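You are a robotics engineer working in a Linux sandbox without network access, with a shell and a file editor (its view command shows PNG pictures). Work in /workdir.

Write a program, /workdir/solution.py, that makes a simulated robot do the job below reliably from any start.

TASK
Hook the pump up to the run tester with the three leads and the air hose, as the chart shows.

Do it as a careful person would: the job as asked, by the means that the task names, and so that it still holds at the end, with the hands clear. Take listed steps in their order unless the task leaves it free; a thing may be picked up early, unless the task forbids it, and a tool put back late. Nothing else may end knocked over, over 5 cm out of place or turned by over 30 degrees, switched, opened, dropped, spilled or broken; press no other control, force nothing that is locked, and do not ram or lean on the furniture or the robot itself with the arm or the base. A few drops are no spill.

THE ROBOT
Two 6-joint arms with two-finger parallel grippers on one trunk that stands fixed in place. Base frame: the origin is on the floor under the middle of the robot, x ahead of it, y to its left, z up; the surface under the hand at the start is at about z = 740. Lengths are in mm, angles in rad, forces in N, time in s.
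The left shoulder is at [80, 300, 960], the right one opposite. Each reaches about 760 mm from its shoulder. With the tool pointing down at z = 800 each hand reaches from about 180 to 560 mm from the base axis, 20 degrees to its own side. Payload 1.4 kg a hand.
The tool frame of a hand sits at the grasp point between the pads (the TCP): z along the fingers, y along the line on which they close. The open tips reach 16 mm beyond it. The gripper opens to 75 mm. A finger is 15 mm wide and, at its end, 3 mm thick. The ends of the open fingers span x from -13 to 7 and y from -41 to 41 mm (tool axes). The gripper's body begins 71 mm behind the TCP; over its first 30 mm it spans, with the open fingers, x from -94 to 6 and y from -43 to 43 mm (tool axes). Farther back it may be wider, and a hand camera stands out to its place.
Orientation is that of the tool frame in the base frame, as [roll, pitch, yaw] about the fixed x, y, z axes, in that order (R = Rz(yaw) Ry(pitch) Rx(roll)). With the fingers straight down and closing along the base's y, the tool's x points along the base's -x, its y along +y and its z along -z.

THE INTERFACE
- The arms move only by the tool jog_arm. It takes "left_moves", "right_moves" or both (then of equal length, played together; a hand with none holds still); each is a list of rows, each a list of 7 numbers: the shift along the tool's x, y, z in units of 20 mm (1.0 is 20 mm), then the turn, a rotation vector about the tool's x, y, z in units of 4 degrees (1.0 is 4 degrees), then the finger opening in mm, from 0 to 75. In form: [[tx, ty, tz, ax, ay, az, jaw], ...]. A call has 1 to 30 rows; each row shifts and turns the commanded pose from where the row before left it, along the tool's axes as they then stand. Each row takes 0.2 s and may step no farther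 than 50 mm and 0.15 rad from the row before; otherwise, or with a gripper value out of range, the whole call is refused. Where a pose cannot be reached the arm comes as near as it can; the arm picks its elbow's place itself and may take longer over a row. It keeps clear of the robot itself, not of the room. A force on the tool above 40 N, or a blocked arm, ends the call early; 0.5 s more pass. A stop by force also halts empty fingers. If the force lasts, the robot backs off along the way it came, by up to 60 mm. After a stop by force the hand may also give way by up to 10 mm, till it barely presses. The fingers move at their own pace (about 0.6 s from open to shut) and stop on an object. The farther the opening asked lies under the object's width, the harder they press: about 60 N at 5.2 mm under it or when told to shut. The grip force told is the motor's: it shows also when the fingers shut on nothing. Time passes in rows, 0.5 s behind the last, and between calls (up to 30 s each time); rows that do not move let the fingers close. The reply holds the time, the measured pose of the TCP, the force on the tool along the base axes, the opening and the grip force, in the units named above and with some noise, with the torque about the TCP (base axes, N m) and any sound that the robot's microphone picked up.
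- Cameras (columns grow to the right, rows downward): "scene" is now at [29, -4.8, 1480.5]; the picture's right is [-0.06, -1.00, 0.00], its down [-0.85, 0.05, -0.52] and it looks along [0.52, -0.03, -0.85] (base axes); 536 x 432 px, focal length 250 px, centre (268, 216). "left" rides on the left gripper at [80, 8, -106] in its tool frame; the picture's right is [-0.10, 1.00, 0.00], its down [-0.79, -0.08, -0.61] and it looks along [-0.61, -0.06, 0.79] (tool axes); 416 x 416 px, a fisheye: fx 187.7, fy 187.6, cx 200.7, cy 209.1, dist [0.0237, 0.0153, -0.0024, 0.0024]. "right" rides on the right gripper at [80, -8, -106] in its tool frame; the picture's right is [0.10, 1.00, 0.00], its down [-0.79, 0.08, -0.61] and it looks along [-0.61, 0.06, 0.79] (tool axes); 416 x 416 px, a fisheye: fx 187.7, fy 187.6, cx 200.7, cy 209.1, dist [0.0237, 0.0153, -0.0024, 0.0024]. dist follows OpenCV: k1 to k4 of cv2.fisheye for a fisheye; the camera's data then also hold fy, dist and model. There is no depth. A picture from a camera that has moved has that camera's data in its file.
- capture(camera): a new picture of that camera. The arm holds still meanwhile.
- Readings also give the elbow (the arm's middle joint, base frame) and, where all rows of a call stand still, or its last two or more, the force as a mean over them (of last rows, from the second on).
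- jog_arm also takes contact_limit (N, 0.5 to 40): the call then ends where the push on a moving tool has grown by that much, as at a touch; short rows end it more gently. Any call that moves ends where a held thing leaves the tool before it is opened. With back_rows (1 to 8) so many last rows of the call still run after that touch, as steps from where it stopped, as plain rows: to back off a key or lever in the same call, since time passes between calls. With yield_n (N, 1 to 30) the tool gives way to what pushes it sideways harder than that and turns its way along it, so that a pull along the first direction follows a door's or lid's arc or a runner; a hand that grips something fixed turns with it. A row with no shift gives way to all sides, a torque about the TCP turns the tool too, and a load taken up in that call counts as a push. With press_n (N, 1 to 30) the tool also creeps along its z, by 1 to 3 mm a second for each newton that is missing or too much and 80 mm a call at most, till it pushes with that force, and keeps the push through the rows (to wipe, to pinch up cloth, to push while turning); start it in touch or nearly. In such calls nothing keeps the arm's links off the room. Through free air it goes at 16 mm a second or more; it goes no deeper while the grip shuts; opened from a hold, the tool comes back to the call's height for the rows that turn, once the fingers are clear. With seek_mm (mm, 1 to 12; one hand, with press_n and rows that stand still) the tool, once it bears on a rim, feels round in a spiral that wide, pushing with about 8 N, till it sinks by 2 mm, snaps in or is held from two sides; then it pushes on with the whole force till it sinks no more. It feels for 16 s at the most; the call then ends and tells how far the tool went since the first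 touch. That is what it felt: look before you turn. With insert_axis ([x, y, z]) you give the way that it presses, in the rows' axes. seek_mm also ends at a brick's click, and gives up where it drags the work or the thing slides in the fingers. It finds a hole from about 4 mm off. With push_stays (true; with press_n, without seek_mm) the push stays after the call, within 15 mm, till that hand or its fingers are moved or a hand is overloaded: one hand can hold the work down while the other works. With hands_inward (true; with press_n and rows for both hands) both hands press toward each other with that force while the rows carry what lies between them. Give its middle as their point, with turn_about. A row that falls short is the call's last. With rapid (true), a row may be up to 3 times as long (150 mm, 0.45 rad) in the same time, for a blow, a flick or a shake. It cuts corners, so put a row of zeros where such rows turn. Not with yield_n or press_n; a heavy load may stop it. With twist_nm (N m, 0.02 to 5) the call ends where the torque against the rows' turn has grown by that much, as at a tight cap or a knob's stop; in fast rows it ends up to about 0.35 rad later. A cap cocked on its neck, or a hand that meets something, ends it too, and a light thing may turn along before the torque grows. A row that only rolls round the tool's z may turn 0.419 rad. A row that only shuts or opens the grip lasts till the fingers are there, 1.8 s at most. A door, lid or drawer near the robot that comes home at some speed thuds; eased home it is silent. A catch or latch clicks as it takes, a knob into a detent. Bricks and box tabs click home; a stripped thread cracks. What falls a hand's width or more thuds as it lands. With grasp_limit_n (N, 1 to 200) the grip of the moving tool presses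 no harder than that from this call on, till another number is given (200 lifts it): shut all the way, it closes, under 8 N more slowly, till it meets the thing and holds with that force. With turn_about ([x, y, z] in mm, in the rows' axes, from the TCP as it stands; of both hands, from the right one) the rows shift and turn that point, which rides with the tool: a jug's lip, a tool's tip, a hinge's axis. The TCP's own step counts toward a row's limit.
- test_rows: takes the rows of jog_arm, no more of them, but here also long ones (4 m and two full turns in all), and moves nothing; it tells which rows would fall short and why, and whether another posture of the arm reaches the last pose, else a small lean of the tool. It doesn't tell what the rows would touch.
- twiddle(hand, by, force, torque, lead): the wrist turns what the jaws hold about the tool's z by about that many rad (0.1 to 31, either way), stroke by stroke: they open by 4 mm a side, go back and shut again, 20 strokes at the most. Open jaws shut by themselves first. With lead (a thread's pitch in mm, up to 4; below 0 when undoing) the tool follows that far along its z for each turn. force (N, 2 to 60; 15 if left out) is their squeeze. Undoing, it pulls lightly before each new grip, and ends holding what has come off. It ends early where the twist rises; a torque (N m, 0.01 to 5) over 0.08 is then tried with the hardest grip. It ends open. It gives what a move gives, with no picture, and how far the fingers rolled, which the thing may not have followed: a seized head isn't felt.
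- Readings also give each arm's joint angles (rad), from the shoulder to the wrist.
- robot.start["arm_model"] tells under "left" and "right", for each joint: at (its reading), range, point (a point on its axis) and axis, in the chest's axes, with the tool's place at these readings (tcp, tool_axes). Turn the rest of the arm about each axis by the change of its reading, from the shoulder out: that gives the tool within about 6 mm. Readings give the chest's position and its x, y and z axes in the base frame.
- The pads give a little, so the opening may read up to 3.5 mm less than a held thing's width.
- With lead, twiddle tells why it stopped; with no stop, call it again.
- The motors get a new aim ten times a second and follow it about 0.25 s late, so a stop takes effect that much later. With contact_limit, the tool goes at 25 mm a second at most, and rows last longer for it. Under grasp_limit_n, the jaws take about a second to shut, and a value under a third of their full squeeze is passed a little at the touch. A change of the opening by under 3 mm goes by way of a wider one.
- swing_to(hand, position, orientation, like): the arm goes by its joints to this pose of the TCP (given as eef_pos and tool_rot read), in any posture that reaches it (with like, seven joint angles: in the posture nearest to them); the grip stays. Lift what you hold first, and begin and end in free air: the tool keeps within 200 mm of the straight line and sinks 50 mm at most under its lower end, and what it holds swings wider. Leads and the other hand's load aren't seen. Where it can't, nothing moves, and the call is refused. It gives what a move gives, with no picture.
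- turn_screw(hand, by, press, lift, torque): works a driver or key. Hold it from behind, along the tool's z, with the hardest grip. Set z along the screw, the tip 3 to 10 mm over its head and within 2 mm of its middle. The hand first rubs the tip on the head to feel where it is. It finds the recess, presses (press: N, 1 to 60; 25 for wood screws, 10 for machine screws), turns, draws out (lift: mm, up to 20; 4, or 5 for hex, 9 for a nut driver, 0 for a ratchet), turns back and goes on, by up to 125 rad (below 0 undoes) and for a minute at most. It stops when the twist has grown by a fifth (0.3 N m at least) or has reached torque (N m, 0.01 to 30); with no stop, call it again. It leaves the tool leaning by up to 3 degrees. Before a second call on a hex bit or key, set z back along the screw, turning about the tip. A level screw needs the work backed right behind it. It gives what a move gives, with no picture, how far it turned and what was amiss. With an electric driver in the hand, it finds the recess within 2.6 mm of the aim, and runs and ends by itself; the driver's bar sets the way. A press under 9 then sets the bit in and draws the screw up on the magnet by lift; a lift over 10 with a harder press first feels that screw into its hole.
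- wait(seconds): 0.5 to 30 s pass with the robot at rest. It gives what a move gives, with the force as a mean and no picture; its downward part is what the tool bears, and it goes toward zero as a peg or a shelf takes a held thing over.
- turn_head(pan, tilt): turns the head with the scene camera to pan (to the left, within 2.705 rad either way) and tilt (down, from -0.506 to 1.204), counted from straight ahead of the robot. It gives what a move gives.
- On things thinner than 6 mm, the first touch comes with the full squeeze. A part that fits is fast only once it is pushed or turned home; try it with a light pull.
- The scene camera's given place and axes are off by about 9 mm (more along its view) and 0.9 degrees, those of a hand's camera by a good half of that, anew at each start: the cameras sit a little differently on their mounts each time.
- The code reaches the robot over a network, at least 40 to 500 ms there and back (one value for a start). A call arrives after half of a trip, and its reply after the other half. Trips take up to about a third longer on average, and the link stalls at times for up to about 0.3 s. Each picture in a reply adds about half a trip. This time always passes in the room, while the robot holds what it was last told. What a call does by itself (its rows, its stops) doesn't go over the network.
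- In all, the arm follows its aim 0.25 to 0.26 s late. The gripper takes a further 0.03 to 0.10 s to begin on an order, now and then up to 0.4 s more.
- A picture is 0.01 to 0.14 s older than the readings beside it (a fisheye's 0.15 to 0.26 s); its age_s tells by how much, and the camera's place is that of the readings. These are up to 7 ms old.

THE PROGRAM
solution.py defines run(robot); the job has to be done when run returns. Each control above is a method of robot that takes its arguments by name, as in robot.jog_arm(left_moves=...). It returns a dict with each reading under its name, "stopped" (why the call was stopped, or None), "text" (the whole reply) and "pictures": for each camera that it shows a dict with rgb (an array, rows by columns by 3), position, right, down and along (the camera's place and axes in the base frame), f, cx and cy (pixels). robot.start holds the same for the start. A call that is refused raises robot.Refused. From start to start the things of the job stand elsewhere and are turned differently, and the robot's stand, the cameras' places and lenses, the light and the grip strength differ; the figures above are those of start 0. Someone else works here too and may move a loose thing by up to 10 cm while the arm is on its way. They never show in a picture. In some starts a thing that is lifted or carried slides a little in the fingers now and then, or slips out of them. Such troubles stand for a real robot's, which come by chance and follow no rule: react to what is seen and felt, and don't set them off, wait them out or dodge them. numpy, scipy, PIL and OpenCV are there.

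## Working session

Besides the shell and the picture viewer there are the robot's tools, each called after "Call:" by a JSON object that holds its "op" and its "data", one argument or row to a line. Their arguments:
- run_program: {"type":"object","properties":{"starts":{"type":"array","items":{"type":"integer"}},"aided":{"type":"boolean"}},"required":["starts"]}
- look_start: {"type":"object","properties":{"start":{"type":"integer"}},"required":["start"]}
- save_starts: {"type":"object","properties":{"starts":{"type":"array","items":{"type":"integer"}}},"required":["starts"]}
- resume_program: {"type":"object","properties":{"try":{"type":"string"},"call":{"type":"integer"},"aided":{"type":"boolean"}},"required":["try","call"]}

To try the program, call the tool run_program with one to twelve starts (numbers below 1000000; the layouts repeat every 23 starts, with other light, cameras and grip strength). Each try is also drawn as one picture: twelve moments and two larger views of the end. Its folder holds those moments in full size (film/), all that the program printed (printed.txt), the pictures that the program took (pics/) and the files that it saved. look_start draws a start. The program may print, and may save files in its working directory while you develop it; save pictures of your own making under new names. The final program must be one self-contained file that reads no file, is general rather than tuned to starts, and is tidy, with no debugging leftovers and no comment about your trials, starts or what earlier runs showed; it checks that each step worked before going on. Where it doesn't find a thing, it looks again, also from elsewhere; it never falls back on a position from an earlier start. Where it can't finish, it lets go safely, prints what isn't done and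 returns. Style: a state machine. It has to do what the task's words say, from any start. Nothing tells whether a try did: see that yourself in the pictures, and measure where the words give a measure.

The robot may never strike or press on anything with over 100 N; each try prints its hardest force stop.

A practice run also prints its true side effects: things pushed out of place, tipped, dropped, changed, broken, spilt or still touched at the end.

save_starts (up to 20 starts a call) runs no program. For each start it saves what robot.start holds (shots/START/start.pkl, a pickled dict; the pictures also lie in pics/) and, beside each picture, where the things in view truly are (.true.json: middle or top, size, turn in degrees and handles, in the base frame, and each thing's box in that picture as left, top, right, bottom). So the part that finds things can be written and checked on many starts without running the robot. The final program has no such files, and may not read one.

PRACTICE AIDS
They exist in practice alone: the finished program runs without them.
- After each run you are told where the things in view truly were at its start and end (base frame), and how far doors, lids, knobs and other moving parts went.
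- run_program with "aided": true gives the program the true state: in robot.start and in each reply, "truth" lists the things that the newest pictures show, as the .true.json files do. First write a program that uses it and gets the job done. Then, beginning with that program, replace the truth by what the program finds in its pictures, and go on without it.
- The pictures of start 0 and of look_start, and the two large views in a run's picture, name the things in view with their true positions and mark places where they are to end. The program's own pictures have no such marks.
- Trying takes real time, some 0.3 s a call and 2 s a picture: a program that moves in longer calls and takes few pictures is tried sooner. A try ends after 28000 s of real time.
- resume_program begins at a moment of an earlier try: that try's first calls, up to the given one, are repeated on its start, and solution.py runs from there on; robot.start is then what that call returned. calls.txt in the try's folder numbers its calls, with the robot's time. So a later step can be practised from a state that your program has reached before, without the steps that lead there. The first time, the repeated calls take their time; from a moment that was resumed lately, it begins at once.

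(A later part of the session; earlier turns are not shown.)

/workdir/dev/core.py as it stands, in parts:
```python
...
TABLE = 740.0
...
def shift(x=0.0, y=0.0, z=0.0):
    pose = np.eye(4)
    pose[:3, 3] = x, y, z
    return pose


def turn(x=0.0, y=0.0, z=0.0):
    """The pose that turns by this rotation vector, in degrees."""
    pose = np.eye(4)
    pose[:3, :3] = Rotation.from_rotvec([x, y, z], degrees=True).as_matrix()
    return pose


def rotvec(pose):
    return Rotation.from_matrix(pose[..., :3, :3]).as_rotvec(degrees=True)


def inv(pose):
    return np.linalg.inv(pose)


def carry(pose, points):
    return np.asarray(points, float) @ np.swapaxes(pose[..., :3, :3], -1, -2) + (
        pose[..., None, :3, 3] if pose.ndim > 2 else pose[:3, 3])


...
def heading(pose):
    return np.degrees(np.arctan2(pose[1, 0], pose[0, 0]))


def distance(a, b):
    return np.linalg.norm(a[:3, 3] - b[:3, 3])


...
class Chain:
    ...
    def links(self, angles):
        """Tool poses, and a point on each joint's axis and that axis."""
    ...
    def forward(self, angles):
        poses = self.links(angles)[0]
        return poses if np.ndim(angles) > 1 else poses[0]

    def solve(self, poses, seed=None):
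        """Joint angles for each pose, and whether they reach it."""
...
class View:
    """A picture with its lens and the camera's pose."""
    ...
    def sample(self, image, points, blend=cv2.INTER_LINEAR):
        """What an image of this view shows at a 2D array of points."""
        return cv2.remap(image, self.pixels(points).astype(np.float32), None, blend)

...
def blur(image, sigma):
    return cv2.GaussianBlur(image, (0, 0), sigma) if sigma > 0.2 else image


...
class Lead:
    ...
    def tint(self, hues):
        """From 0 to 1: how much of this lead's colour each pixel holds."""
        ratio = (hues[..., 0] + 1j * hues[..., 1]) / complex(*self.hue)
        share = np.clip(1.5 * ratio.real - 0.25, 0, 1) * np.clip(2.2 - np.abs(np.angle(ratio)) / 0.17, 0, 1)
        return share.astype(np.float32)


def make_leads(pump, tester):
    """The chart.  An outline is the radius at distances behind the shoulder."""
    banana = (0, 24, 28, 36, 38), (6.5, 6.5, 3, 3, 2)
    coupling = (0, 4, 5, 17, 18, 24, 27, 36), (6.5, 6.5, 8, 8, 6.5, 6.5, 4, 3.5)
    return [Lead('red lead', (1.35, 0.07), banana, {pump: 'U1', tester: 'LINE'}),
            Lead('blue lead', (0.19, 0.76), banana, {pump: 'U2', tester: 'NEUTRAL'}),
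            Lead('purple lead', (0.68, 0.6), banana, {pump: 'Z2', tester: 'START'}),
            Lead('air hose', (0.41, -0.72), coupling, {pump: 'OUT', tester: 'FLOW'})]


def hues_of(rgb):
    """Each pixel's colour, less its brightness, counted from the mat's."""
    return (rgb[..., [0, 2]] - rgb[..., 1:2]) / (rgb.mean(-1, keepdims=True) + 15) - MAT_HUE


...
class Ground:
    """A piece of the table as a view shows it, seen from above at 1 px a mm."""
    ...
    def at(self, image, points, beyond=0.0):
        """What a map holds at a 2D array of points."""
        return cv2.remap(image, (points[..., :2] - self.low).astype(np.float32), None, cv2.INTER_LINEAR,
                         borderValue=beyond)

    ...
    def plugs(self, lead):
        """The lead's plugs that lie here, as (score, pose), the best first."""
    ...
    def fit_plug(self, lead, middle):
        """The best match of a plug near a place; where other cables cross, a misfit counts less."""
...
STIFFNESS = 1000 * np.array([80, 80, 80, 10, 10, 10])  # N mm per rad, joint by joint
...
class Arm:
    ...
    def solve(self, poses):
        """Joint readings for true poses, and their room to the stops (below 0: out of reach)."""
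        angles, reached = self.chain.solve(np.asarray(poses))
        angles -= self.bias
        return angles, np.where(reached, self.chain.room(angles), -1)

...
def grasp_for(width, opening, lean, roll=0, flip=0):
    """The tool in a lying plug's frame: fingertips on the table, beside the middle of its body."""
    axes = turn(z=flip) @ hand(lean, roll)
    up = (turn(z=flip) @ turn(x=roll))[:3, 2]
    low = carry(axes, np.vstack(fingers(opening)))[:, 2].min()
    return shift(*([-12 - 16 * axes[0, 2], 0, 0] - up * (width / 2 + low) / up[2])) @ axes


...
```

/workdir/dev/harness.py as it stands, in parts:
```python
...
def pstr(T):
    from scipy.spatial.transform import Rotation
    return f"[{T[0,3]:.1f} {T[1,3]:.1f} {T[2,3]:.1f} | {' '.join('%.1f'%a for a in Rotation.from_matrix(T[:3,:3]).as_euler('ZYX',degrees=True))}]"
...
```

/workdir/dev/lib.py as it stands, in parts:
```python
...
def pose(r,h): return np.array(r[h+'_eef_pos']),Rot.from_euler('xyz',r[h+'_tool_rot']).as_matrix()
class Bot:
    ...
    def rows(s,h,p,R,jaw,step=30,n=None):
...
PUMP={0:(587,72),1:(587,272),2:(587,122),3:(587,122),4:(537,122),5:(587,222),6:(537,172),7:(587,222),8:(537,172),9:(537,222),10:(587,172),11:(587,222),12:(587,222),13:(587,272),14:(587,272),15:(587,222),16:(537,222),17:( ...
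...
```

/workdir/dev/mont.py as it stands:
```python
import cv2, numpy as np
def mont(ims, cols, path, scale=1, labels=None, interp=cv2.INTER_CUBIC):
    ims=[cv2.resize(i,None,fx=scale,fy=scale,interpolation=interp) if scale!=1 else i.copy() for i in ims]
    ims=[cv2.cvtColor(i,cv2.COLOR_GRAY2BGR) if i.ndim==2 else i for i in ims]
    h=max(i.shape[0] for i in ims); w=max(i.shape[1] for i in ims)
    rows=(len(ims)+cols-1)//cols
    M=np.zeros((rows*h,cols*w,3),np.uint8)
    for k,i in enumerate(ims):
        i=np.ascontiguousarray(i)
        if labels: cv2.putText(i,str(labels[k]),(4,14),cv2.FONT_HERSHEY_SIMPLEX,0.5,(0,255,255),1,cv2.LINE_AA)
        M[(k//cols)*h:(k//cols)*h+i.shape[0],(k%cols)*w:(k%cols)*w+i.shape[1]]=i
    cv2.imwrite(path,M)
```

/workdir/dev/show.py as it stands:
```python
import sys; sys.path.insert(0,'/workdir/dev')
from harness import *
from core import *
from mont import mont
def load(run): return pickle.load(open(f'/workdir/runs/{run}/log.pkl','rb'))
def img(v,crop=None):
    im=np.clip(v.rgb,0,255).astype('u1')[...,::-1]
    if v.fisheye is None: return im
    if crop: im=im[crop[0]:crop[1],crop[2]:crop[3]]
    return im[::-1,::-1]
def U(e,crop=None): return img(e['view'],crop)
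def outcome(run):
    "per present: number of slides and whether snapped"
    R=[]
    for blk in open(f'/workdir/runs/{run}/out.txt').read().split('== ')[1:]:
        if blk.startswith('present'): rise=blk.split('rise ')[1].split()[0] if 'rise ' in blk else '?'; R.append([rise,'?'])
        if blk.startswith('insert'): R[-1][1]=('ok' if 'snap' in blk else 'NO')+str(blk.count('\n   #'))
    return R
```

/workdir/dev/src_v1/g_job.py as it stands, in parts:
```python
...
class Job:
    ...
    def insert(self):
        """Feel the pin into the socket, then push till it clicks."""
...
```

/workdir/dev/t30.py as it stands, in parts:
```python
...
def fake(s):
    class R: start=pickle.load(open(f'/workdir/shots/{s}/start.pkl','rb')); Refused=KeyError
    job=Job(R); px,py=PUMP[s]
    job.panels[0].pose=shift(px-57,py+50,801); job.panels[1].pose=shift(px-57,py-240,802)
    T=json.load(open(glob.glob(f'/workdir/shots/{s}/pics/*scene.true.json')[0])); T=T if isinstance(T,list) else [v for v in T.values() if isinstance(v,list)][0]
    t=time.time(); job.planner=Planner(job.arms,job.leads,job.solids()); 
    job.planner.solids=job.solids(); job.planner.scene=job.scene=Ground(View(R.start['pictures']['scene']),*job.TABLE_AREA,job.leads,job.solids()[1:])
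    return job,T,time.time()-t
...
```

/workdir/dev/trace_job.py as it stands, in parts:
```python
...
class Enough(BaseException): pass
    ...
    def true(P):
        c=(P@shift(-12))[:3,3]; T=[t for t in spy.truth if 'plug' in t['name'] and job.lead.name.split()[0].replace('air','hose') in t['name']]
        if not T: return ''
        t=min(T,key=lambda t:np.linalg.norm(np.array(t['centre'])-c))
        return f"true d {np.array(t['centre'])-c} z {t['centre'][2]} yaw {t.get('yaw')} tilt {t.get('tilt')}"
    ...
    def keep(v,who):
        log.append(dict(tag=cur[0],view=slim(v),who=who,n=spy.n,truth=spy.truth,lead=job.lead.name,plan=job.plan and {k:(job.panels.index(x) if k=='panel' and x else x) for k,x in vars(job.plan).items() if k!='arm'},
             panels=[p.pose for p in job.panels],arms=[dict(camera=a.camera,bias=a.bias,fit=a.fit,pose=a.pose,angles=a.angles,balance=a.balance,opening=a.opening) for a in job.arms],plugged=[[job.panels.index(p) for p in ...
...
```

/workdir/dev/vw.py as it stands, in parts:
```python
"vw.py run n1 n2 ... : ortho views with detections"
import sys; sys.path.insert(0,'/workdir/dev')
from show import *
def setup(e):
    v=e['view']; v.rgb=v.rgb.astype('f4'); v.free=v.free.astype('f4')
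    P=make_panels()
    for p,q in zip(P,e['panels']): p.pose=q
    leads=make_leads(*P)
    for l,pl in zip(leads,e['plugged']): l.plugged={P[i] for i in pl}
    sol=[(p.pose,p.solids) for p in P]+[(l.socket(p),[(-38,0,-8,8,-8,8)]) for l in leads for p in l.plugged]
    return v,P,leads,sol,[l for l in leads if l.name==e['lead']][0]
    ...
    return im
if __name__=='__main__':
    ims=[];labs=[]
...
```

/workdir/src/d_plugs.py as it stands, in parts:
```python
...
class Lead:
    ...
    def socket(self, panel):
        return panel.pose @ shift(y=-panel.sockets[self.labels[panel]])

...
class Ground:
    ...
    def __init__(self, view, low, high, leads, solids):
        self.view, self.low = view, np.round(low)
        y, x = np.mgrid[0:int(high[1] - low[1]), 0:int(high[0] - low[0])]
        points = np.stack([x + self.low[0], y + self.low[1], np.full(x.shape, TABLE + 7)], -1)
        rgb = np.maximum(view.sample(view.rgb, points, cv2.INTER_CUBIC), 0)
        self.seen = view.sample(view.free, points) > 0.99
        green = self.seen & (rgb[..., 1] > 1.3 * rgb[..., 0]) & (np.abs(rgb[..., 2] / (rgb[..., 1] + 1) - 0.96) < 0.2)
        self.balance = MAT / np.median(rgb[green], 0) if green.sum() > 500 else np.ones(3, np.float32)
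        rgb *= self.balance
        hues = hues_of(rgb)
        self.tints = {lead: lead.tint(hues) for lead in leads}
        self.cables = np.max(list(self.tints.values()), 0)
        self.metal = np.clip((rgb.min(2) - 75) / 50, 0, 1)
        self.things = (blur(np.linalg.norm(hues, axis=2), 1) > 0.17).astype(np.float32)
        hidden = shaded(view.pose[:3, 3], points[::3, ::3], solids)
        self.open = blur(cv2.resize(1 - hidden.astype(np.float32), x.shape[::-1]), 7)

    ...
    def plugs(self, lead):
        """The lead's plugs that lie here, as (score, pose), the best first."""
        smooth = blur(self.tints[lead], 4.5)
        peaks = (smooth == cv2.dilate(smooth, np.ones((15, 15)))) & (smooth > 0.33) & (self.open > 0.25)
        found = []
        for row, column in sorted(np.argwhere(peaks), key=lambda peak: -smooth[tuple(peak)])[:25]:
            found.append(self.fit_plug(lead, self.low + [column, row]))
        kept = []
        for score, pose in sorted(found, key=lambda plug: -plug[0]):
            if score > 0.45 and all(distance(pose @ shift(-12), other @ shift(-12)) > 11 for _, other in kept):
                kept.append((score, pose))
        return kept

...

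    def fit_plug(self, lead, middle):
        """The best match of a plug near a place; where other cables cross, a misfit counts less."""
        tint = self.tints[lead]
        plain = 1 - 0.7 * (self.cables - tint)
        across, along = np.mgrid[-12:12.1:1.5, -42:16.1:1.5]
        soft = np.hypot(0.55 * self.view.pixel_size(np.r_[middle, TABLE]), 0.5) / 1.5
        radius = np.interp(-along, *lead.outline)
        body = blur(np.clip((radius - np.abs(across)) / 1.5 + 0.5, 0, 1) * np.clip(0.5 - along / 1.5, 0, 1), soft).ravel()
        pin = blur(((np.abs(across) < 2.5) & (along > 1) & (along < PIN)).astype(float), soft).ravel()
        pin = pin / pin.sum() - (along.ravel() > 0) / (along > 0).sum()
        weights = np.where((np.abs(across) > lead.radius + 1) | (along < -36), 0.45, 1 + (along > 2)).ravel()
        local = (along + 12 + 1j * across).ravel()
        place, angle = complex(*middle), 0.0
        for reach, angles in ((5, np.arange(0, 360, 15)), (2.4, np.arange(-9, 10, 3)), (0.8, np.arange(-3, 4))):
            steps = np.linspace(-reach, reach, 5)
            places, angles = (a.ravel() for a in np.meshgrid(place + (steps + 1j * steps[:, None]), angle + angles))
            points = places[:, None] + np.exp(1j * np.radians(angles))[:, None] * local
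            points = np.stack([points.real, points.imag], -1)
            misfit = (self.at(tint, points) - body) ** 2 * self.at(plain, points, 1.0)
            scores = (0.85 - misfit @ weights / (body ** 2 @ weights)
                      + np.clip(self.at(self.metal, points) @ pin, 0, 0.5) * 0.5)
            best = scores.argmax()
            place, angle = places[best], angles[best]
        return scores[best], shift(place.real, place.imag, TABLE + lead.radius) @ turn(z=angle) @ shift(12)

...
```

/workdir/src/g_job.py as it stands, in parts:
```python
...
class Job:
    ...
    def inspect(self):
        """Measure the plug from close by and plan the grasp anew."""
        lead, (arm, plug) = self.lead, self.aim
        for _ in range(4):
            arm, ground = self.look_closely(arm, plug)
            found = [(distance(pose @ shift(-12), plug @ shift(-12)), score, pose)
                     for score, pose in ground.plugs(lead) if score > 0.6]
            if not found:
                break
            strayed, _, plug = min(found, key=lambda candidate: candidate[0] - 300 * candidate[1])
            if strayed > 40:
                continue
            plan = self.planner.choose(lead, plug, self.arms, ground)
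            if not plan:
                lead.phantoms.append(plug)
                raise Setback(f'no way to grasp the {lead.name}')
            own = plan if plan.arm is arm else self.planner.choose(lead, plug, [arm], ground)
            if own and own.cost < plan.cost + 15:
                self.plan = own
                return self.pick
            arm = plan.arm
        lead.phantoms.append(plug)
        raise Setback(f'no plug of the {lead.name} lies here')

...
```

View /workdir/v/a.png

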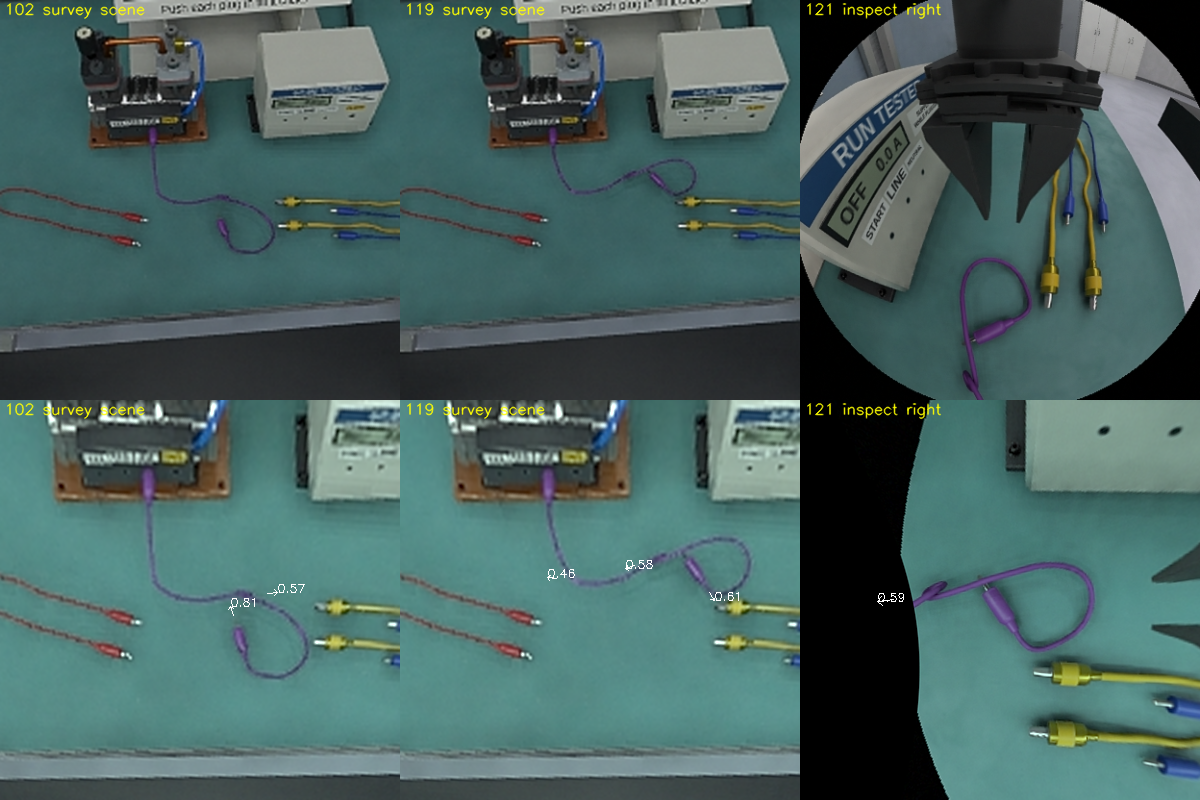

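```bash
cd /workdir && cat > /tmp/a.py <<'EOF'
import sys; sys.path.insert(0,'/workdir/dev')
from vw import *
L=load('018_start0'); e=[e for e in L if e['n']==121][0]
v,P,leads,sol,lead=setup(e); c=(440,-110)
g=Ground(v,np.subtract(c,100),np.add(c,100),leads,sol)
print(g.balance, g.open[100,100], blur(g.tints[lead],4.5)[90:110,90:110].max())
s,p=g.fit_plug(lead,np.array([439,-113.])); print(s,pstr(p))
F=lambda m:cv2.resize(cv2.cvtColor((m.T[::-1,::-1]*255).astype('u1'),cv2.COLOR_GRAY2BGR),None,fx=2,fy=2)
mont([F(g.tints[lead]),F(g.metal),F(g.open)],3,'/workdir/v/a.png',1,['tint','metal','open'])
EOF
python3 /tmp/a.py
```

```text
[1.1 1.3 1.3] 1.0 0.86175543
0.33088027194151337 [447.4 -101.1 746.5 | 33.0 0.0 0.0]
```

View /workdir/v/a.png

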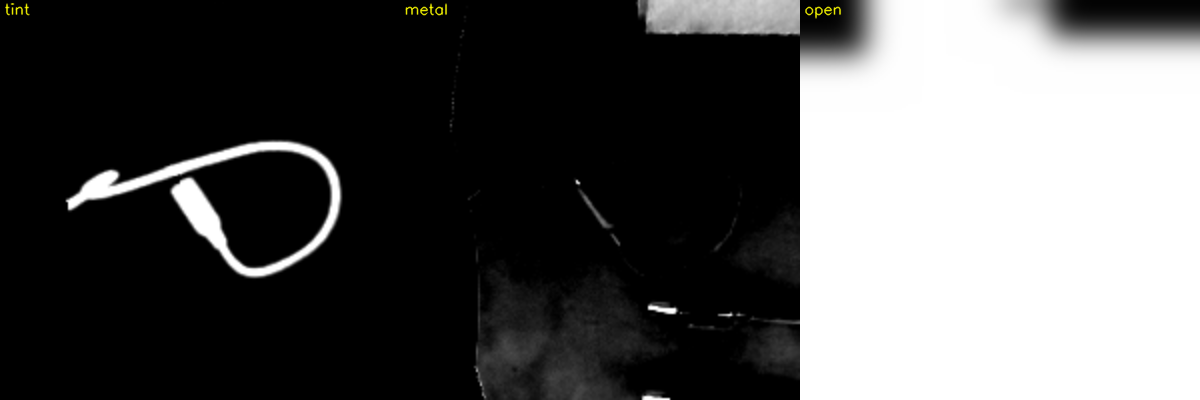

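```bash
cd /workdir && cat > dev/detset.py <<'EOF'
"collect views with truth for the detector"
import sys; sys.path.insert(0,'/workdir/dev')
from show import *
import glob,os
NAMES=['red','blue','purple','hose']
def entries(run):
    for e in load(run):
        if e['tag'] not in('survey','inspect','search','fish') or not e['truth']: continue
        pl=[[{'left':0,'right':1}.get(x,x) for x in l] for l in e['plugged']]
        v=e['view']; w=View.__new__(View); w.__dict__.update({k:v.__dict__[k] for k in('rgb','pose','focal','centre','fisheye','free')})
        T=[(NAMES.index(t['name'].split()[0]),np.array(t['centre']),t.get('yaw'),t.get('tilt')) for t in e['truth'] if 'plug' in t['name']]
        yield dict(run=run,n=e['n'],tag=e['tag'],who=e['who'],view=w,panels=e['panels'],plugged=pl,T=T,lead=e['lead'])
if __name__=='__main__':
    os.makedirs('/workdir/dev/det',exist_ok=True)
    for run in sys.argv[1:]:
        S=list(entries(run)); pickle.dump(S,open(f'/workdir/dev/det/{run}.pkl','wb')); print(run,len(S))
EOF
python3 dev/detset.py 011_start0 011_start1 011_start4 016_start1 016_start3 016_start6 018_start0
cat > dev/deteval.py <<'EOF'
import sys; sys.path.insert(0,'/workdir/dev')
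from vw import *
from lib import PUMP
import glob,multiprocessing as mp
def grounds(f,every=1):
    S=pickle.load(open(f,'rb'))
    for e in S[::every]:
        e['lead']=e['lead'] or 'red lead'
        v,P,leads,sol,own=setup(e); px,py=PUMP[int(e['run'].split('start')[1])%23]
        offs=[np.array([px-56,py+50])-P[0].pose[:2,3],np.array([px-56,py-240])-P[1].pose[:2,3]]
        off=np.mean(offs,0) if e['who']=='scene' else offs[e['who']=='right']
        c=v.pose[:2,3]; scene=e['who']=='scene'
        g=Ground(v,*(((200,-600),(680,680)) if scene else (c-170,c+170)),leads,sol)
        yield e,g,leads,off
def judge(e,g,li,D,off):
    "rows: kind(hit/flip/false/miss),score,place"
    scene=e['who']=='scene'; tol=24 if scene else 11; rows=[]; c=g.view.pose[:2,3]
    T=[(t[1][:2]-off,t[2]+(-90 if li in(0,2) else 90),t[1][2]) for t in e['T'] if t[0]==li]
    used=set()
    for s,p,*x in D:
        m=(p@shift(-12))[:2,3]
        if not scene and np.linalg.norm(m-c)>130: continue
        near=[i for i,t in enumerate(T) if t[2]<775 and np.linalg.norm(t[0]-m)<tol+(t[2]-746) and i not in used]
        if near:
            i=min(near,key=lambda i:np.linalg.norm(T[i][0]-m)); used.add(i); d=abs((heading(p)-T[i][1]+180)%360-180)
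            rows.append(('hit' if d<30 else 'flip',s,m,x))
        else: rows.append(('false',s,m,x))
    for i,t in enumerate(T):
        if i not in used and 740<t[2]<756 and (scene or np.linalg.norm(t[0]-c)<100) and g.at(g.seen.astype('f4'),t[0][None,None])[0,0]>0.9 and g.at(g.open,t[0][None,None])[0,0]>0.5: rows.append(('miss',0,t[0],[]))
    return [(e['run'],e['n'],e['who'],li,*r) for r in rows]
def one(f):
    cv2.setNumThreads(1); R=[]
    for e,g,leads,off in grounds(f):
        for li,lead in enumerate(leads): R+=judge(e,g,li,g.plugs(lead),off)
    return R
def report(R):
    for sc in (True,False):
        Q=[r for r in R if (r[2]=='scene')==sc]; seen=set(); U=[]
        for r in Q:
            k=(r[0],r[3],r[4],*np.round(r[6]/(25 if sc else 12)),round(r[5],1) if not sc else 0)
            if k not in seen: seen.add(k); U.append(r)
        print('scene' if sc else 'hand','miss',sum(r[4]=='miss' for r in U))
        for k in('hit','flip','false'): print('  ',k.ljust(5),np.histogram([r[5] for r in U if r[4]==k],[-9,.5,.55,.6,.65,.7,.75,.8,.9,9])[0])
if __name__=='__main__':
    with mp.Pool(2) as p: R=sum(p.map(one,sorted(glob.glob('/workdir/dev/det/*.pkl')),1),[])
    pickle.dump(R,open('/tmp/R.pkl','wb')); report(R)
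EOF
time python3 dev/deteval.py
```

```text
011_start0 70
011_start1 97
011_start4 57
016_start1 4
016_start3 4
016_start6 2
018_start0 10
scene miss 4
   hit   [ 0  0  1  2  1  3  9 35 57]
   flip  [ 0  1  1  2  2  1  4 15  6]
   false [86 74 26  8  5  1  1  1  0]
hand miss 5
   hit   [ 1  3  4  2  6  6 13 31 68]
   flip  [ 0  0  1  4  5  1  4 12 17]
   false [37 20 12  4  4  0  1  0  0]
real	4m28.378s
user	8m18.199s
sys	0m5.006s
```

```bash
cd /workdir && cat > /tmp/a.py <<'EOF'
import pickle,collections,numpy as np
R=pickle.load(open('/tmp/R.pkl','rb'))
C=collections.Counter((r[0],r[3],r[4]) for r in R if r[2]!='scene' and r[4] in('hit','flip'))
for run in sorted({k[0] for k in C}): print(run,[(C[run,i,'hit'],C[run,i,'flip']) for i in range(4)])
for s in (0,1,4):
    S=pickle.load(open(f'/workdir/dev/det/011_start{s}.pkl','rb')) if 0 else None
EOF
python3 /tmp/a.py; python3 - <<'EOF'
import json,glob
for s in range(0,23,3):
    T=json.load(open(glob.glob(f'/workdir/shots/{s}/pics/*scene.true.json')[0])); T=T if isinstance(T,list) else [v for v in T.values() if isinstance(v,list)][0]
    print(s,[(t['name'][:1],t['yaw']) for t in T if 'plug' in t['name']])
print([t for t in T if 'plug' in t['name']][0])
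EOF
```

```text
011_start0 [(10, 5), (12, 0), (20, 5), (11, 0)]
011_start1 [(5, 27), (18, 6), (11, 0), (39, 5)]
011_start4 [(11, 4), (15, 0), (4, 4), (13, 4)]
016_start1 [(3, 0), (0, 0), (0, 0), (0, 0)]
016_start3 [(0, 0), (1, 0), (0, 0), (4, 0)]
016_start6 [(2, 0), (0, 0), (0, 0), (0, 0)]
018_start0 [(0, 0), (0, 0), (5, 0), (4, 0)]
0 [('r', -19.0), ('r', -19.0), ('b', -8.0), ('b', -10.0), ('p', 30.0), ('p', 30.0), ('h', -3.0), ('h', -3.0)]
3 [('r', 9.0), ('r', 9.0), ('b', 38.0), ('b', 11.0), ('p', -8.0), ('p', -8.0), ('h', -41.0), ('h', -36.0)]
6 [('r', 21.0), ('r', 21.0), ('b', 22.0), ('b', 23.0), ('p', 4.0), ('p', 4.0), ('h', 15.0), ('h', 15.0)]
9 [('r', -26.0), ('r', -26.0), ('b', 30.0), ('b', 30.0), ('p', -8.0), ('p', -8.0), ('h', -40.0), ('h', -36.0)]
12 [('r', -36.0), ('r', -34.0), ('b', -10.0), ('b', -10.0), ('p', 14.0), ('h', 26.0), ('h', 26.0)]
15 [('r', -26.0), ('r', -26.0), ('b', -1.0), ('b', -1.0), ('p', -26.0), ('p', -26.0), ('h', 1.0), ('h', 1.0)]
18 [('r', -3.0), ('r', -3.0), ('b', 15.0), ('b', 15.0), ('p', -21.0), ('p', -15.0), ('h', -4.0), ('h', -4.0)]
21 [('r', -21.0), ('r', -22.0), ('b', 17.0), ('b', 17.0), ('p', 3.0), ('p', 8.0), ('h', -2.0), ('h', -2.0)]
{'name': 'red plug', 'centre': [347.0, 307.0, 746.0], 'size': [13.0, 13.0, 50.0], 'yaw': -21.0, 'tilt': 90, 'foot_top_z': [738.0, 754.0], 'box': [201, 274, 213, 283]}
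```

```bash
cd /workdir && cat > dev/detcache.py <<'EOF'
from deteval import *
import os
def one(f):
    out=f.replace('/det/','/cand/')
    if os.path.exists(out): return
    cv2.setNumThreads(1); C=[]; done=set()
    for e,g,leads,off in grounds(f):
        scene=e['who']=='scene'; c=g.view.pose[:2,3]
        for li,lead in enumerate(leads):
            sm=blur(g.tints[lead],4.5); peaks=(sm==cv2.dilate(sm,np.ones((15,15))))&(sm>0.33)&(g.open>0.25)
            T=[(t[1][:2]-off,t[2]+(-90 if li in(0,2) else 90),t[1][2]) for t in e['T'] if t[0]==li]
            for r,q in sorted(np.argwhere(peaks),key=lambda p:-sm[tuple(p)])[:25]:
                m=g.low+[q,r]
                if not scene and np.linalg.norm(m-c)>125: continue
                t=min(T,key=lambda t:np.linalg.norm(t[0]-m),default=None); d=np.linalg.norm(t[0]-m) if t else 999
                lo=m-55; y,x=np.mgrid[0:111,0:111]; pts=np.stack([x+lo[0],y+lo[1],0*x+747.],-1)
                cab=g.at(g.cables,pts)
                k=(scene,li,*np.round(m/(20 if scene else 8)),round(float(cab.mean())*60) if scene else e['n']//60)
                if k in done: continue
                done.add(k)
                rgb=np.clip(g.view.sample(g.view.rgb,pts,cv2.INTER_CUBIC)*g.balance,0,255).astype('u1')
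                C.append(dict(run=e['run'],n=e['n'],scene=scene,li=li,m=m,rgb=rgb,seen=g.at(g.seen.astype('f4'),pts)>0.5,open=(255*g.at(g.open,pts)).astype('u1'),px=g.view.pixel_size(np.r_[m,740]),t=t,d=d))
    pickle.dump(C,open(out,'wb'))
if __name__=='__main__':
    os.makedirs('/workdir/dev/cand',exist_ok=True)
    with mp.Pool(2) as p: p.map(one,sorted(glob.glob('/workdir/dev/det/*.pkl')),1)
EOF
cd dev && time python3 detcache.py && cat > cands.py <<'EOF'
from deteval import *
LEADS=make_leads(0,1)
class V:
    def __init__(s,px): s.px=px
    def pixel_size(s,p): return s.px
def loadc(): return sum((pickle.load(open(f,'rb')) for f in sorted(glob.glob('/workdir/dev/cand/*.pkl'))),[])
def ground(c):
    g=Ground.__new__(Ground); g.view=V(c['px']); g.low=c['m']-55; rgb=c['rgb'].astype('f4'); h=hues_of(rgb)
    g.tints={l:l.tint(h) for l in LEADS}; g.cables=np.max(list(g.tints.values()),0); g.metal=np.clip((rgb.min(2)-75)/50,0,1); g.seen=c['seen']; g.open=c['open']/np.float32(255); g.rgb=rgb
    return g
def kind(c,p):
    t=c['t']; m=(p@shift(-12))[:2,3]
    if t is None or t[2]>775 or np.linalg.norm(t[0]-m)>(24 if c['scene'] else 11)+t[2]-746: return 'false'
    d=abs((heading(p)-t[1]+180)%360-180)
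    return 'hit' if d<30 else 'flip' if d>150 else 'skew'
def run(fit,C):
    return [(lambda s,p:(s,p,kind(c,p)))(*fit(ground(c),LEADS[c['li']],c['m'])[:2]) for c in C]
def report(C,R):
    for sc in (True,False):
        best={}
        for i,(c,r) in enumerate(zip(C,R)):
            if c['scene']!=sc: continue
            k=(c['run'],c['n'],c['li'],*np.round(c['t'][0])) if r[2]!='false' else i
            if k not in best or r[0]>best[k][0]: best[k]=r
        print('scene' if sc else 'hand ','  <.5 .5 .55 .6 .65 .7 .75 .8 .9')
        for k in('hit','flip','skew','false'): print('  ',k.ljust(5),np.histogram([r[0] for r in best.values() if r[2]==k],[-9,.5,.55,.6,.65,.7,.75,.8,.9,9])[0])
def sheet(C,R,idx,cols=10):
    ims=[];labs=[]
    for i in idx:
        c=C[i]; s,p,k=R[i]; im=cv2.resize((255*(c['rgb']/255)**0.8).astype('u1')[...,::-1].transpose(1,0,2)[::-1,::-1][15:-15,15:-15].copy(),(128,128),interpolation=cv2.INTER_CUBIC)
        px=lambda q:(int((c['m'][1]+40.5-q[1])*128/81),int((c['m'][0]+40.5-q[0])*128/81))
        a,b=carry(p,[[14,0,0],[24,0,0]]); cv2.arrowedLine(im,px(a),px(b),(255,255,255),1,tipLength=0.4); cv2.circle(im,px(carry(p,[-12,0,0])),1,(255,255,255),-1)
        ims.append(im); labs.append(f"{s:.2f} {k[:2]} {'rbph'[c['li']]}")
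    mont(ims,cols,'/workdir/v/a.png',1,labs)
if __name__=='__main__':
    C=loadc(); print(len(C),sum(c['scene'] for c in C)); t=time.time(); R=run(Ground.fit_plug,C); print(time.time()-t); report(C,R)
    H=[i for i,c in enumerate(C) if not c['scene']]
    sheet(C,R,sorted([i for i in H if R[i][2]!='false' and R[i][0]<0.75],key=lambda i:R[i][0])[:50]+sorted([i for i in H if R[i][2]=='false'],key=lambda i:-R[i][0])[:20])
EOF
python3 cands.py
```

```text
1636 697
123.86547040939331
scene   <.5 .5 .55 .6 .65 .7 .75 .8 .9
   hit   [ 2  0  2  4  2 11 12 46 91]
   flip  [ 2  0  3  2  0  0  3 14  6]
   skew  [1 0 1 0 2 0 2 4 0]
   false [276 122  49  13  13   6   3   1   0]
hand    <.5 .5 .55 .6 .65 .7 .75 .8 .9
   hit   [ 1  3  3  5  5  8 16 38 92]
   flip  [ 1  0  0  0  1  0  3 21 16]
   skew  [1 0 1 4 5 0 2 2 1]
   false [669  18  11   6   3   0   2   0   0]
real	1m13.825s
user	2m17.771s
sys	0m3.190s
```

View /workdir/v/a.png

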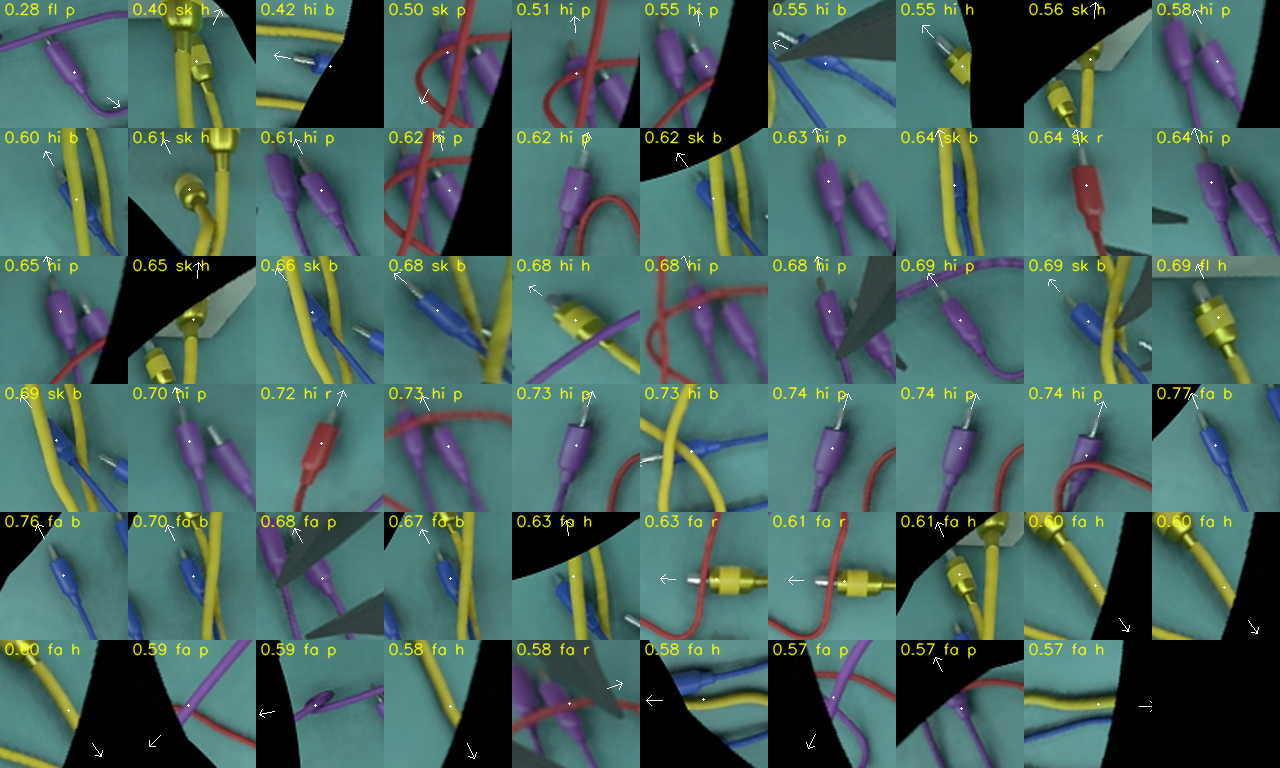

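```bash
cd /workdir/dev && cat > t31.py <<'EOF'
from cands import *
import os
C=loadc()
if not os.path.exists('/tmp/keep.pkl'):
    R=run(Ground.fit_plug,C); pickle.dump([i for i,r in enumerate(R) if r[2]!='false' or r[0]>(0.52 if C[i]['scene'] else 0.3)],open('/tmp/keep.pkl','wb'))
C=[C[i] for i in pickle.load(open('/tmp/keep.pkl','rb'))]
def disc(r): return cv2.getStructuringElement(cv2.MORPH_ELLIPSE,(r,r))
def make(lam=0.25,occ=0.7,grey=0.0,unseen=0.6,thinocc=True,mw=0.5,front=1):
  def fit(self,lead,middle):
    tint=self.tints[lead]; bulk=cv2.morphologyEx(tint,cv2.MORPH_OPEN,disc(int(lead.thickness)+4|1))
    others=np.max([t-(cv2.morphologyEx(t,cv2.MORPH_OPEN,disc(11)) if thinocc else 0) for l,t in self.tints.items() if l is not lead],0)
    blind=(unseen*~self.seen).astype('f4')
    missing=np.maximum((1-tint)**2*(1-occ*others),blind); excess=np.maximum(bulk+(tint-bulk)*np.sqrt(lam),blind)
    metal=self.metal
    if grey: metal=np.maximum(metal,grey*np.clip(1.5-np.linalg.norm(hues_of(self.rgb)+MAT_HUE,axis=2)/0.15,0,1)).astype('f4')
    across, along = np.mgrid[-12:12.1:1.5, -42:16.1:1.5]
    soft = np.hypot(0.55 * self.view.pixel_size(np.r_[middle, TABLE]), 0.5) / 1.5
    radius = np.interp(-along, *lead.outline)
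    body = blur(np.clip((radius - np.abs(across)) / 1.5 + 0.5, 0, 1) * np.clip(0.5 - along / 1.5, 0, 1), soft).ravel()
    pin = blur(((np.abs(across) < 2.5) & (along > 1) & (along < PIN)).astype(float), soft).ravel()
    pin = pin / pin.sum() - (along.ravel() > 0) / (along > 0).sum()
    weights = np.where((np.abs(across) > lead.radius + 1) | (along < -36), 0.45, 1 + front*(along > 2)).ravel()
    local = (along + 12 + 1j * across).ravel()
    place, angle = complex(*middle), 0.0
    least=(tint*self.seen).astype('f4'); plain=(1-occ*others).astype('f4')
    for reach, angles in ((5, np.arange(0, 360, 15)), (2.4, np.arange(-9, 10, 3)), (0.8, np.arange(-3, 4))):
        steps = np.linspace(-reach, reach, 5)
        places, angles = (a.ravel() for a in np.meshgrid(place + (steps + 1j * steps[:, None]), angle + angles))
        points = places[:, None] + np.exp(1j * np.radians(angles))[:, None] * local
        points = np.stack([points.real, points.imag], -1)
        misfit = np.maximum(body-self.at(least, points),0) ** 2 * self.at(plain, points, 1.0)+np.maximum(self.at(excess,points)-body,0)**2
        scores = (0.85 - misfit @ weights / (body ** 2 @ weights) + np.clip(self.at(metal, points) @ pin, 0, 0.5) * mw)
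        best = scores.argmax()
        place, angle = places[best], angles[best]
    return scores[best], shift(place.real, place.imag, TABLE + lead.radius) @ turn(z=angle) @ shift(12)
  return fit
def go(kw):
    cv2.setNumThreads(1); return run(Ground.fit_plug if kw is None else make(**kw),C)
if __name__=='__main__':
    print(len(C)); VS=eval(sys.argv[1])
    with mp.Pool(2) as p: RS=p.map(go,VS,1)
    for kw,R in zip(VS,RS): print('#####',kw); report(C,R)
    pickle.dump(RS,open('/tmp/RS.pkl','wb'))
EOF
time python3 t31.py "[None,{},dict(grey=0.7),dict(lam=0.1,grey=0.7),dict(lam=0.45,grey=0.7),dict(grey=0.7,thinocc=False)]"
```

```text
876
Still running in the background as job /tmp/bash_jobs.1000/5b89957efd98 (pid 4328).
```

```bash
ps aux | grep t31 | head; top -bn1 | head -12
```

```text
agent     4353  0.0  0.0   4320  2652 ?        S    23:45   0:00 grep t31
top - 23:45:13 up  5:05,  0 users,  load average: 0.01, 0.26, 0.48
Tasks: 76 total, 1 running, 75 sleep, 0 d-sleep, 0 stopped, 0 zombie
%Cpu(s):  0.0 us,  2.3 sy,  0.0 ni, 95.3 id,  0.0 wa,  0.0 hi,  0.0 si,  2.3 st 
MiB Mem :   3987.3 total,   3615.8 free,    445.0 used,    101.1 buff/cache     
MiB Swap:      0.0 total,      0.0 free,      0.0 used.   3542.3 avail Mem 

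  PID USER      PR  NI    VIRT    RES    SHR S  %CPU  %MEM     TIME+ COMMAND
 4355 agent     20   0    8484   5536   3280 R   4.9   0.1   0:00.01 top
    1 root      10 -10   67764  13348   9904 S   0.0   0.3   1:21.60 process_a+
    2 root      20   0       0      0      0 S   0.0   0.0   0:00.00 kthreadd
    3 root      20   0       0      0      0 S   0.0   0.0   0:00.00 pool_work+
    4 root       0 -20       0      0      0 I   0.0   0.0   0:00.00 kworker/R+
```

```bash
kill -- -$(cat /tmp/bash_jobs.1000/5b89957efd98/pid); cd /workdir/dev; sed -i 's/^import os$/import os; cv2.setNumThreads(0)/' t31.py; time timeout 550 python3 t31.py "[None,{},dict(grey=0.7),dict(lam=0.1,grey=0.7),dict(lam=0.45,grey=0.7),dict(grey=0.7,thinocc=False)]"
```

```text
876
##### None
scene   <.5 .5 .55 .6 .65 .7 .75 .8 .9
   hit   [ 2  0  2  4  2 11 12 46 91]
   flip  [ 2  0  3  2  0  0  3 14  6]
   skew  [1 0 1 0 2 0 2 4 0]
   false [ 0 62 49 13 13  6  3  1  0]
hand    <.5 .5 .55 .6 .65 .7 .75 .8 .9
   hit   [ 1  3  3  5  5  8 16 38 92]
   flip  [ 1  0  0  0  1  0  3 21 16]
   skew  [1 0 1 4 5 0 2 2 1]
   false [245  18  11   6   3   0   2   0   0]
##### {}
scene   <.5 .5 .55 .6 .65 .7 .75 .8 .9
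   hit   [  2   0   1   3   2   8  10  42 103]
   flip  [ 1  0  0  3  2  0  2 15  6]
   skew  [2 0 0 0 2 0 2 3 1]
   false [ 4 12 35 41 27 15 11  3  0]
hand    <.5 .5 .55 .6 .65 .7 .75 .8 .9
   hit   [12  0  3  5  8  9 12 25 96]
   flip  [ 1  0  0  0  0  2  2 19 18]
   skew  [3 1 0 1 4 1 1 3 1]
   false [226  35  17   4   2   0   1   0   0]
##### {'grey': 0.7}
scene   <.5 .5 .55 .6 .65 .7 .75 .8 .9
   hit   [  2   0   1   3   1   8  13  44 100]
   flip  [ 1  0  0  3  2  0  1 15  6]
   skew  [2 0 0 0 2 0 0 4 2]
   false [ 1  8 34 41 27 17 18  2  0]
hand    <.5 .5 .55 .6 .65 .7 .75 .8 .9
   hit   [10  1  2  4  9  7 13 25 98]
   flip  [ 1  0  0  0  0  1  2 20 18]
   skew  [4 1 0 1 4 1 0 4 1]
   false [224  36  16   7   1   0   1   0   0]
##### {'lam': 0.1, 'grey': 0.7}
scene   <.5 .5 .55 .6 .65 .7 .75 .8 .9
   hit   [  2   0   1   3   1   8  11  42 103]
   flip  [ 1  0  0  2  2  1  1 15  7]
   skew  [2 0 0 0 2 0 0 3 3]
   false [ 0  6 22 46 19 29 21  4  0]
hand    <.5 .5 .55 .6 .65 .7 .75 .8 .9
   hit   [ 11   1   0   6   8   6  15  23 100]
   flip  [ 1  0  0  0  0  1  2 20 18]
   skew  [3 0 1 1 4 1 0 4 1]
   false [206  25  21  23   9   0   1   0   0]
##### {'lam': 0.45, 'grey': 0.7}
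scene   <.5 .5 .55 .6 .65 .7 .75 .8 .9
   hit   [  2   0   1   3   4   5  13  43 100]
   flip  [ 1  0  0  4  1  0  1 16  6]
   skew  [2 0 0 0 2 0 0 4 2]
   false [ 1  9 48 41 25 10 13  1  0]
hand    <.5 .5 .55 .6 .65 .7 .75 .8 .9
   hit   [11  0  2  6  9  8 13 24 96]
   flip  [ 1  0  0  0  0  1  2 20 18]
   skew  [5 0 0 2 3 1 0 4 1]
   false [260  19   3   3   1   0   1   0   0]
##### {'grey': 0.7, 'thinocc': False}
scene   <.5 .5 .55 .6 .65 .7 .75 .8 .9
   hit   [  2   0   1   2   0   9  13  44 100]
   flip  [ 2  0  0  3  2  0  1 15  6]
   skew  [1 0 1 0 2 0 0 4 2]
   false [ 0  6 34 38 32 17 18  2  0]
hand    <.5 .5 .55 .6 .65 .7 .75 .8 .9
   hit   [12  1  1  5  9  7 13 24 99]
   flip  [ 1  0  0  0  0  1  2 20 18]
   skew  [3 1 0 1 4 1 0 4 1]
   false [209  38  21  11   4   0   1   0   0]
real	7m2.742s
user	12m5.310s
sys	1m0.952s
```

```bash
cd /workdir && python3 - <<'EOF'
p='/workdir/src/d_plugs.py'; s=open(p).read()
def rep(a,b):
    global s
    assert s.count(a)==1,(a,s.count(a)); s=s.replace(a,b)
rep('''        self.cables = np.max(list(self.tints.values()), 0)
''','''        self.cables = np.max(list(self.tints.values()), 0)
        self.thin = {lead: cv2.morphologyEx(tint, cv2.MORPH_TOPHAT, cv2.getStructuringElement(
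            cv2.MORPH_ELLIPSE, (int(lead.thickness + 4) | 1,) * 2)) for lead, tint in self.tints.items()}
''')
rep('''        peaks = (smooth == cv2.dilate(smooth, np.ones((15, 15)))) & (smooth > 0.33) & (self.open > 0.25)
        found = []
        for row, column in sorted(np.argwhere(peaks), key=lambda peak: -smooth[tuple(peak)])[:25]:
            found.append(self.fit_plug(lead, self.low + [column, row]))
        kept = []
''','''        peaks = (smooth == cv2.dilate(smooth, np.ones((15, 15)))) & (smooth > 0.33) & (self.open > 0.25)
        crossed = np.max([thin for other, thin in self.thin.items() if other is not lead], 0)
        found = [self.fit_plug(lead, self.low + [column, row], crossed)
                 for row, column in sorted(np.argwhere(peaks), key=lambda peak: -smooth[tuple(peak)])[:14]]
        kept = []
''')
rep('''    def fit_plug(self, lead, middle):
        """The best match of a plug near a place; where other cables cross, a misfit counts less."""
        tint = self.tints[lead]
        plain = 1 - 0.7 * (self.cables - tint)
        across, along = np.mgrid[-12:12.1:1.5, -42:16.1:1.5]
        soft = np.hypot(0.55 * self.view.pixel_size(np.r_[middle, TABLE]), 0.5) / 1.5
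''','''    def fit_plug(self, lead, middle, crossed):
        """The best match of a plug near a place; a misfit counts less where a cable plainly crosses."""
        size = self.view.pixel_size(np.r_[middle, TABLE])
        least = self.tints[lead] * self.seen
        most = np.where(self.seen, least - np.float32(max(0, 0.75 - size / 4)) * self.thin[lead], 0.6)
        across, along = np.mgrid[-12:12.1:1.5, -42:16.1:1.5]
        soft = np.hypot(0.55 * size, 0.5) / 1.5
''')
rep('''            misfit = (self.at(tint, points) - body) ** 2 * self.at(plain, points, 1.0)
''','''            misfit = (np.maximum(body - self.at(least, points), 0) ** 2 * (1 - 0.7 * self.at(crossed, points))
                      + np.maximum(self.at(most, points, 0.6) - body, 0) ** 2)
''')
open(p,'w').write(s)
p='/workdir/src/g_job.py'; s=open(p).read()
rep('''            found = [(distance(pose @ shift(-12), plug @ shift(-12)), score, pose)
                     for score, pose in ground.plugs(lead) if score > 0.6]
''','''            found = [(distance(pose @ shift(-12), plug @ shift(-12)), score, pose) for score, pose in ground.plugs(lead)]
            found = [(strayed, score, pose) for strayed, score, pose in found if score > (0.6 if strayed > 30 else 0.5)]
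''')
open(p,'w').write(s)
EOF
python3 dev/build.py; python3 dev/vw.py 018_start0 119,400,0,250 121,440,-110
cat > /tmp/a.py <<'EOF'
import sys; sys.path.insert(0,'/workdir/dev')
from t30 import *
np.set_printoptions(precision=3)
job,T,_=fake(0); lead=job.leads[3]
for arm,panel in ((job.arms[1],job.panels[1]),(job.arms[0],job.panels[0]),(job.arms[1],job.panels[0])):
    S=lead.socket(panel); pose=S@grasp_for(16,0,49); q=arm.solve([pose])[0][0]; _,pv,ax=arm.chain.links(q)
    for F,t in ((12,0),(15,0),(15,15),(15,25),(18,25),(15,35)):
        f=F*np.array([1,0,-np.tan(np.radians(t))]); d=np.cross(ax[0],carry(S,[7,0,0])-pv[0])@f/STIFFNESS; P=arm.chain.forward(q+d)
        print(arm.name,F,t,d,(P-pose)[:3,3].round(1),'%.1f'%distance(P,pose),'rot %.3f'%np.radians(np.linalg.norm(rotvec(inv(pose)@P))))
EOF
python3 /tmp/a.py
```

```text
119 survey scene eye [  21.   -5. 1480.] [(np.float64(0.61), '[422.8 -127.9 746.5 | -148.0 0.0 0.0]'), (np.float64(0.58), '[447.3 -58.8 746.5 | 107.0 0.0 0.0]'), (np.float64(0.46), '[425.0 38.0 746.5 | 83.0 0.0 0.0]')]
121 inspect right eye [ 421. -123.  921.] [(np.float64(0.71), '[447.0 -101.1 746.5 | 34.0 0.0 0.0]')]
right 12 0 [-0.002 -0.024 -0.059 -0.238  0.004 -0.   ] [62.5  0.6 74.3] 97.1 rot 0.321
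right 15 0 [-0.002 -0.03  -0.074 -0.298  0.005 -0.   ] [74.9  0.6 95.5] 121.3 rot 0.401
right 15 15 [-0.002 -0.007 -0.057 -0.224  0.004 -0.   ] [58.5  0.2 62.3] 85.4 rot 0.288
right 15 25 [-0.002  0.01  -0.044 -0.169  0.003 -0.   ] [44.4 -0.1 39. ] 59.1 rot 0.203
right 18 25 [-0.003  0.012 -0.053 -0.203  0.004 -0.   ] [52.4 -0.2 47.6] 70.8 rot 0.244
right 15 35 [-0.002  0.03  -0.029 -0.105  0.002 -0.   ] [25.9 -0.5 13. ] 29.0 rot 0.104
left 12 0 [-0.04  -0.019 -0.043 -0.195  0.081 -0.   ] [55.9  1.2 57.4] 80.1 rot 0.281
left 15 0 [-0.05  -0.024 -0.054 -0.244  0.101 -0.   ] [68.1  3.3 73.2] 100.1 rot 0.352
left 15 15 [-0.05   0.002 -0.036 -0.183  0.078 -0.   ] [53.3  9.3 41.2] 68.0 rot 0.248
left 15 25 [-0.05   0.022 -0.023 -0.138  0.061 -0.   ] [40.9 14.6 18.5] 47.2 rot 0.173
left 18 25 [-0.06   0.026 -0.028 -0.166  0.073 -0.   ] [48.7 18.2 22.6] 56.6 rot 0.208
left 15 35 [-0.05   0.045 -0.008 -0.085  0.041 -0.   ] [25.  21.8 -6.9] 33.9 rot 0.096
right 12 0 [-0.05  -0.017 -0.036 -0.179  0.096 -0.   ] [56.3 -7.1 51.9] 76.9 rot 0.270
right 15 0 [-0.063 -0.022 -0.045 -0.224  0.12  -0.   ] [ 68.9 -10.8  66.1] 96.1 rot 0.338
right 15 15 [-0.063  0.006 -0.027 -0.168  0.092 -0.   ] [ 54.8 -17.4  33.2] 66.4 rot 0.237
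right 15 25 [-0.063  0.027 -0.014 -0.127  0.072 -0.   ] [ 43.1 -23.4  10. ] 50.1 rot 0.168
right 18 25 [-0.075  0.032 -0.017 -0.152  0.087 -0.   ] [ 51.3 -28.7  12.2] 60.0 rot 0.202
right 15 35 [-0.063  0.051  0.002 -0.078  0.048 -0.   ] [ 28.  -31.4 -16.3] 45.1 rot 0.104
```

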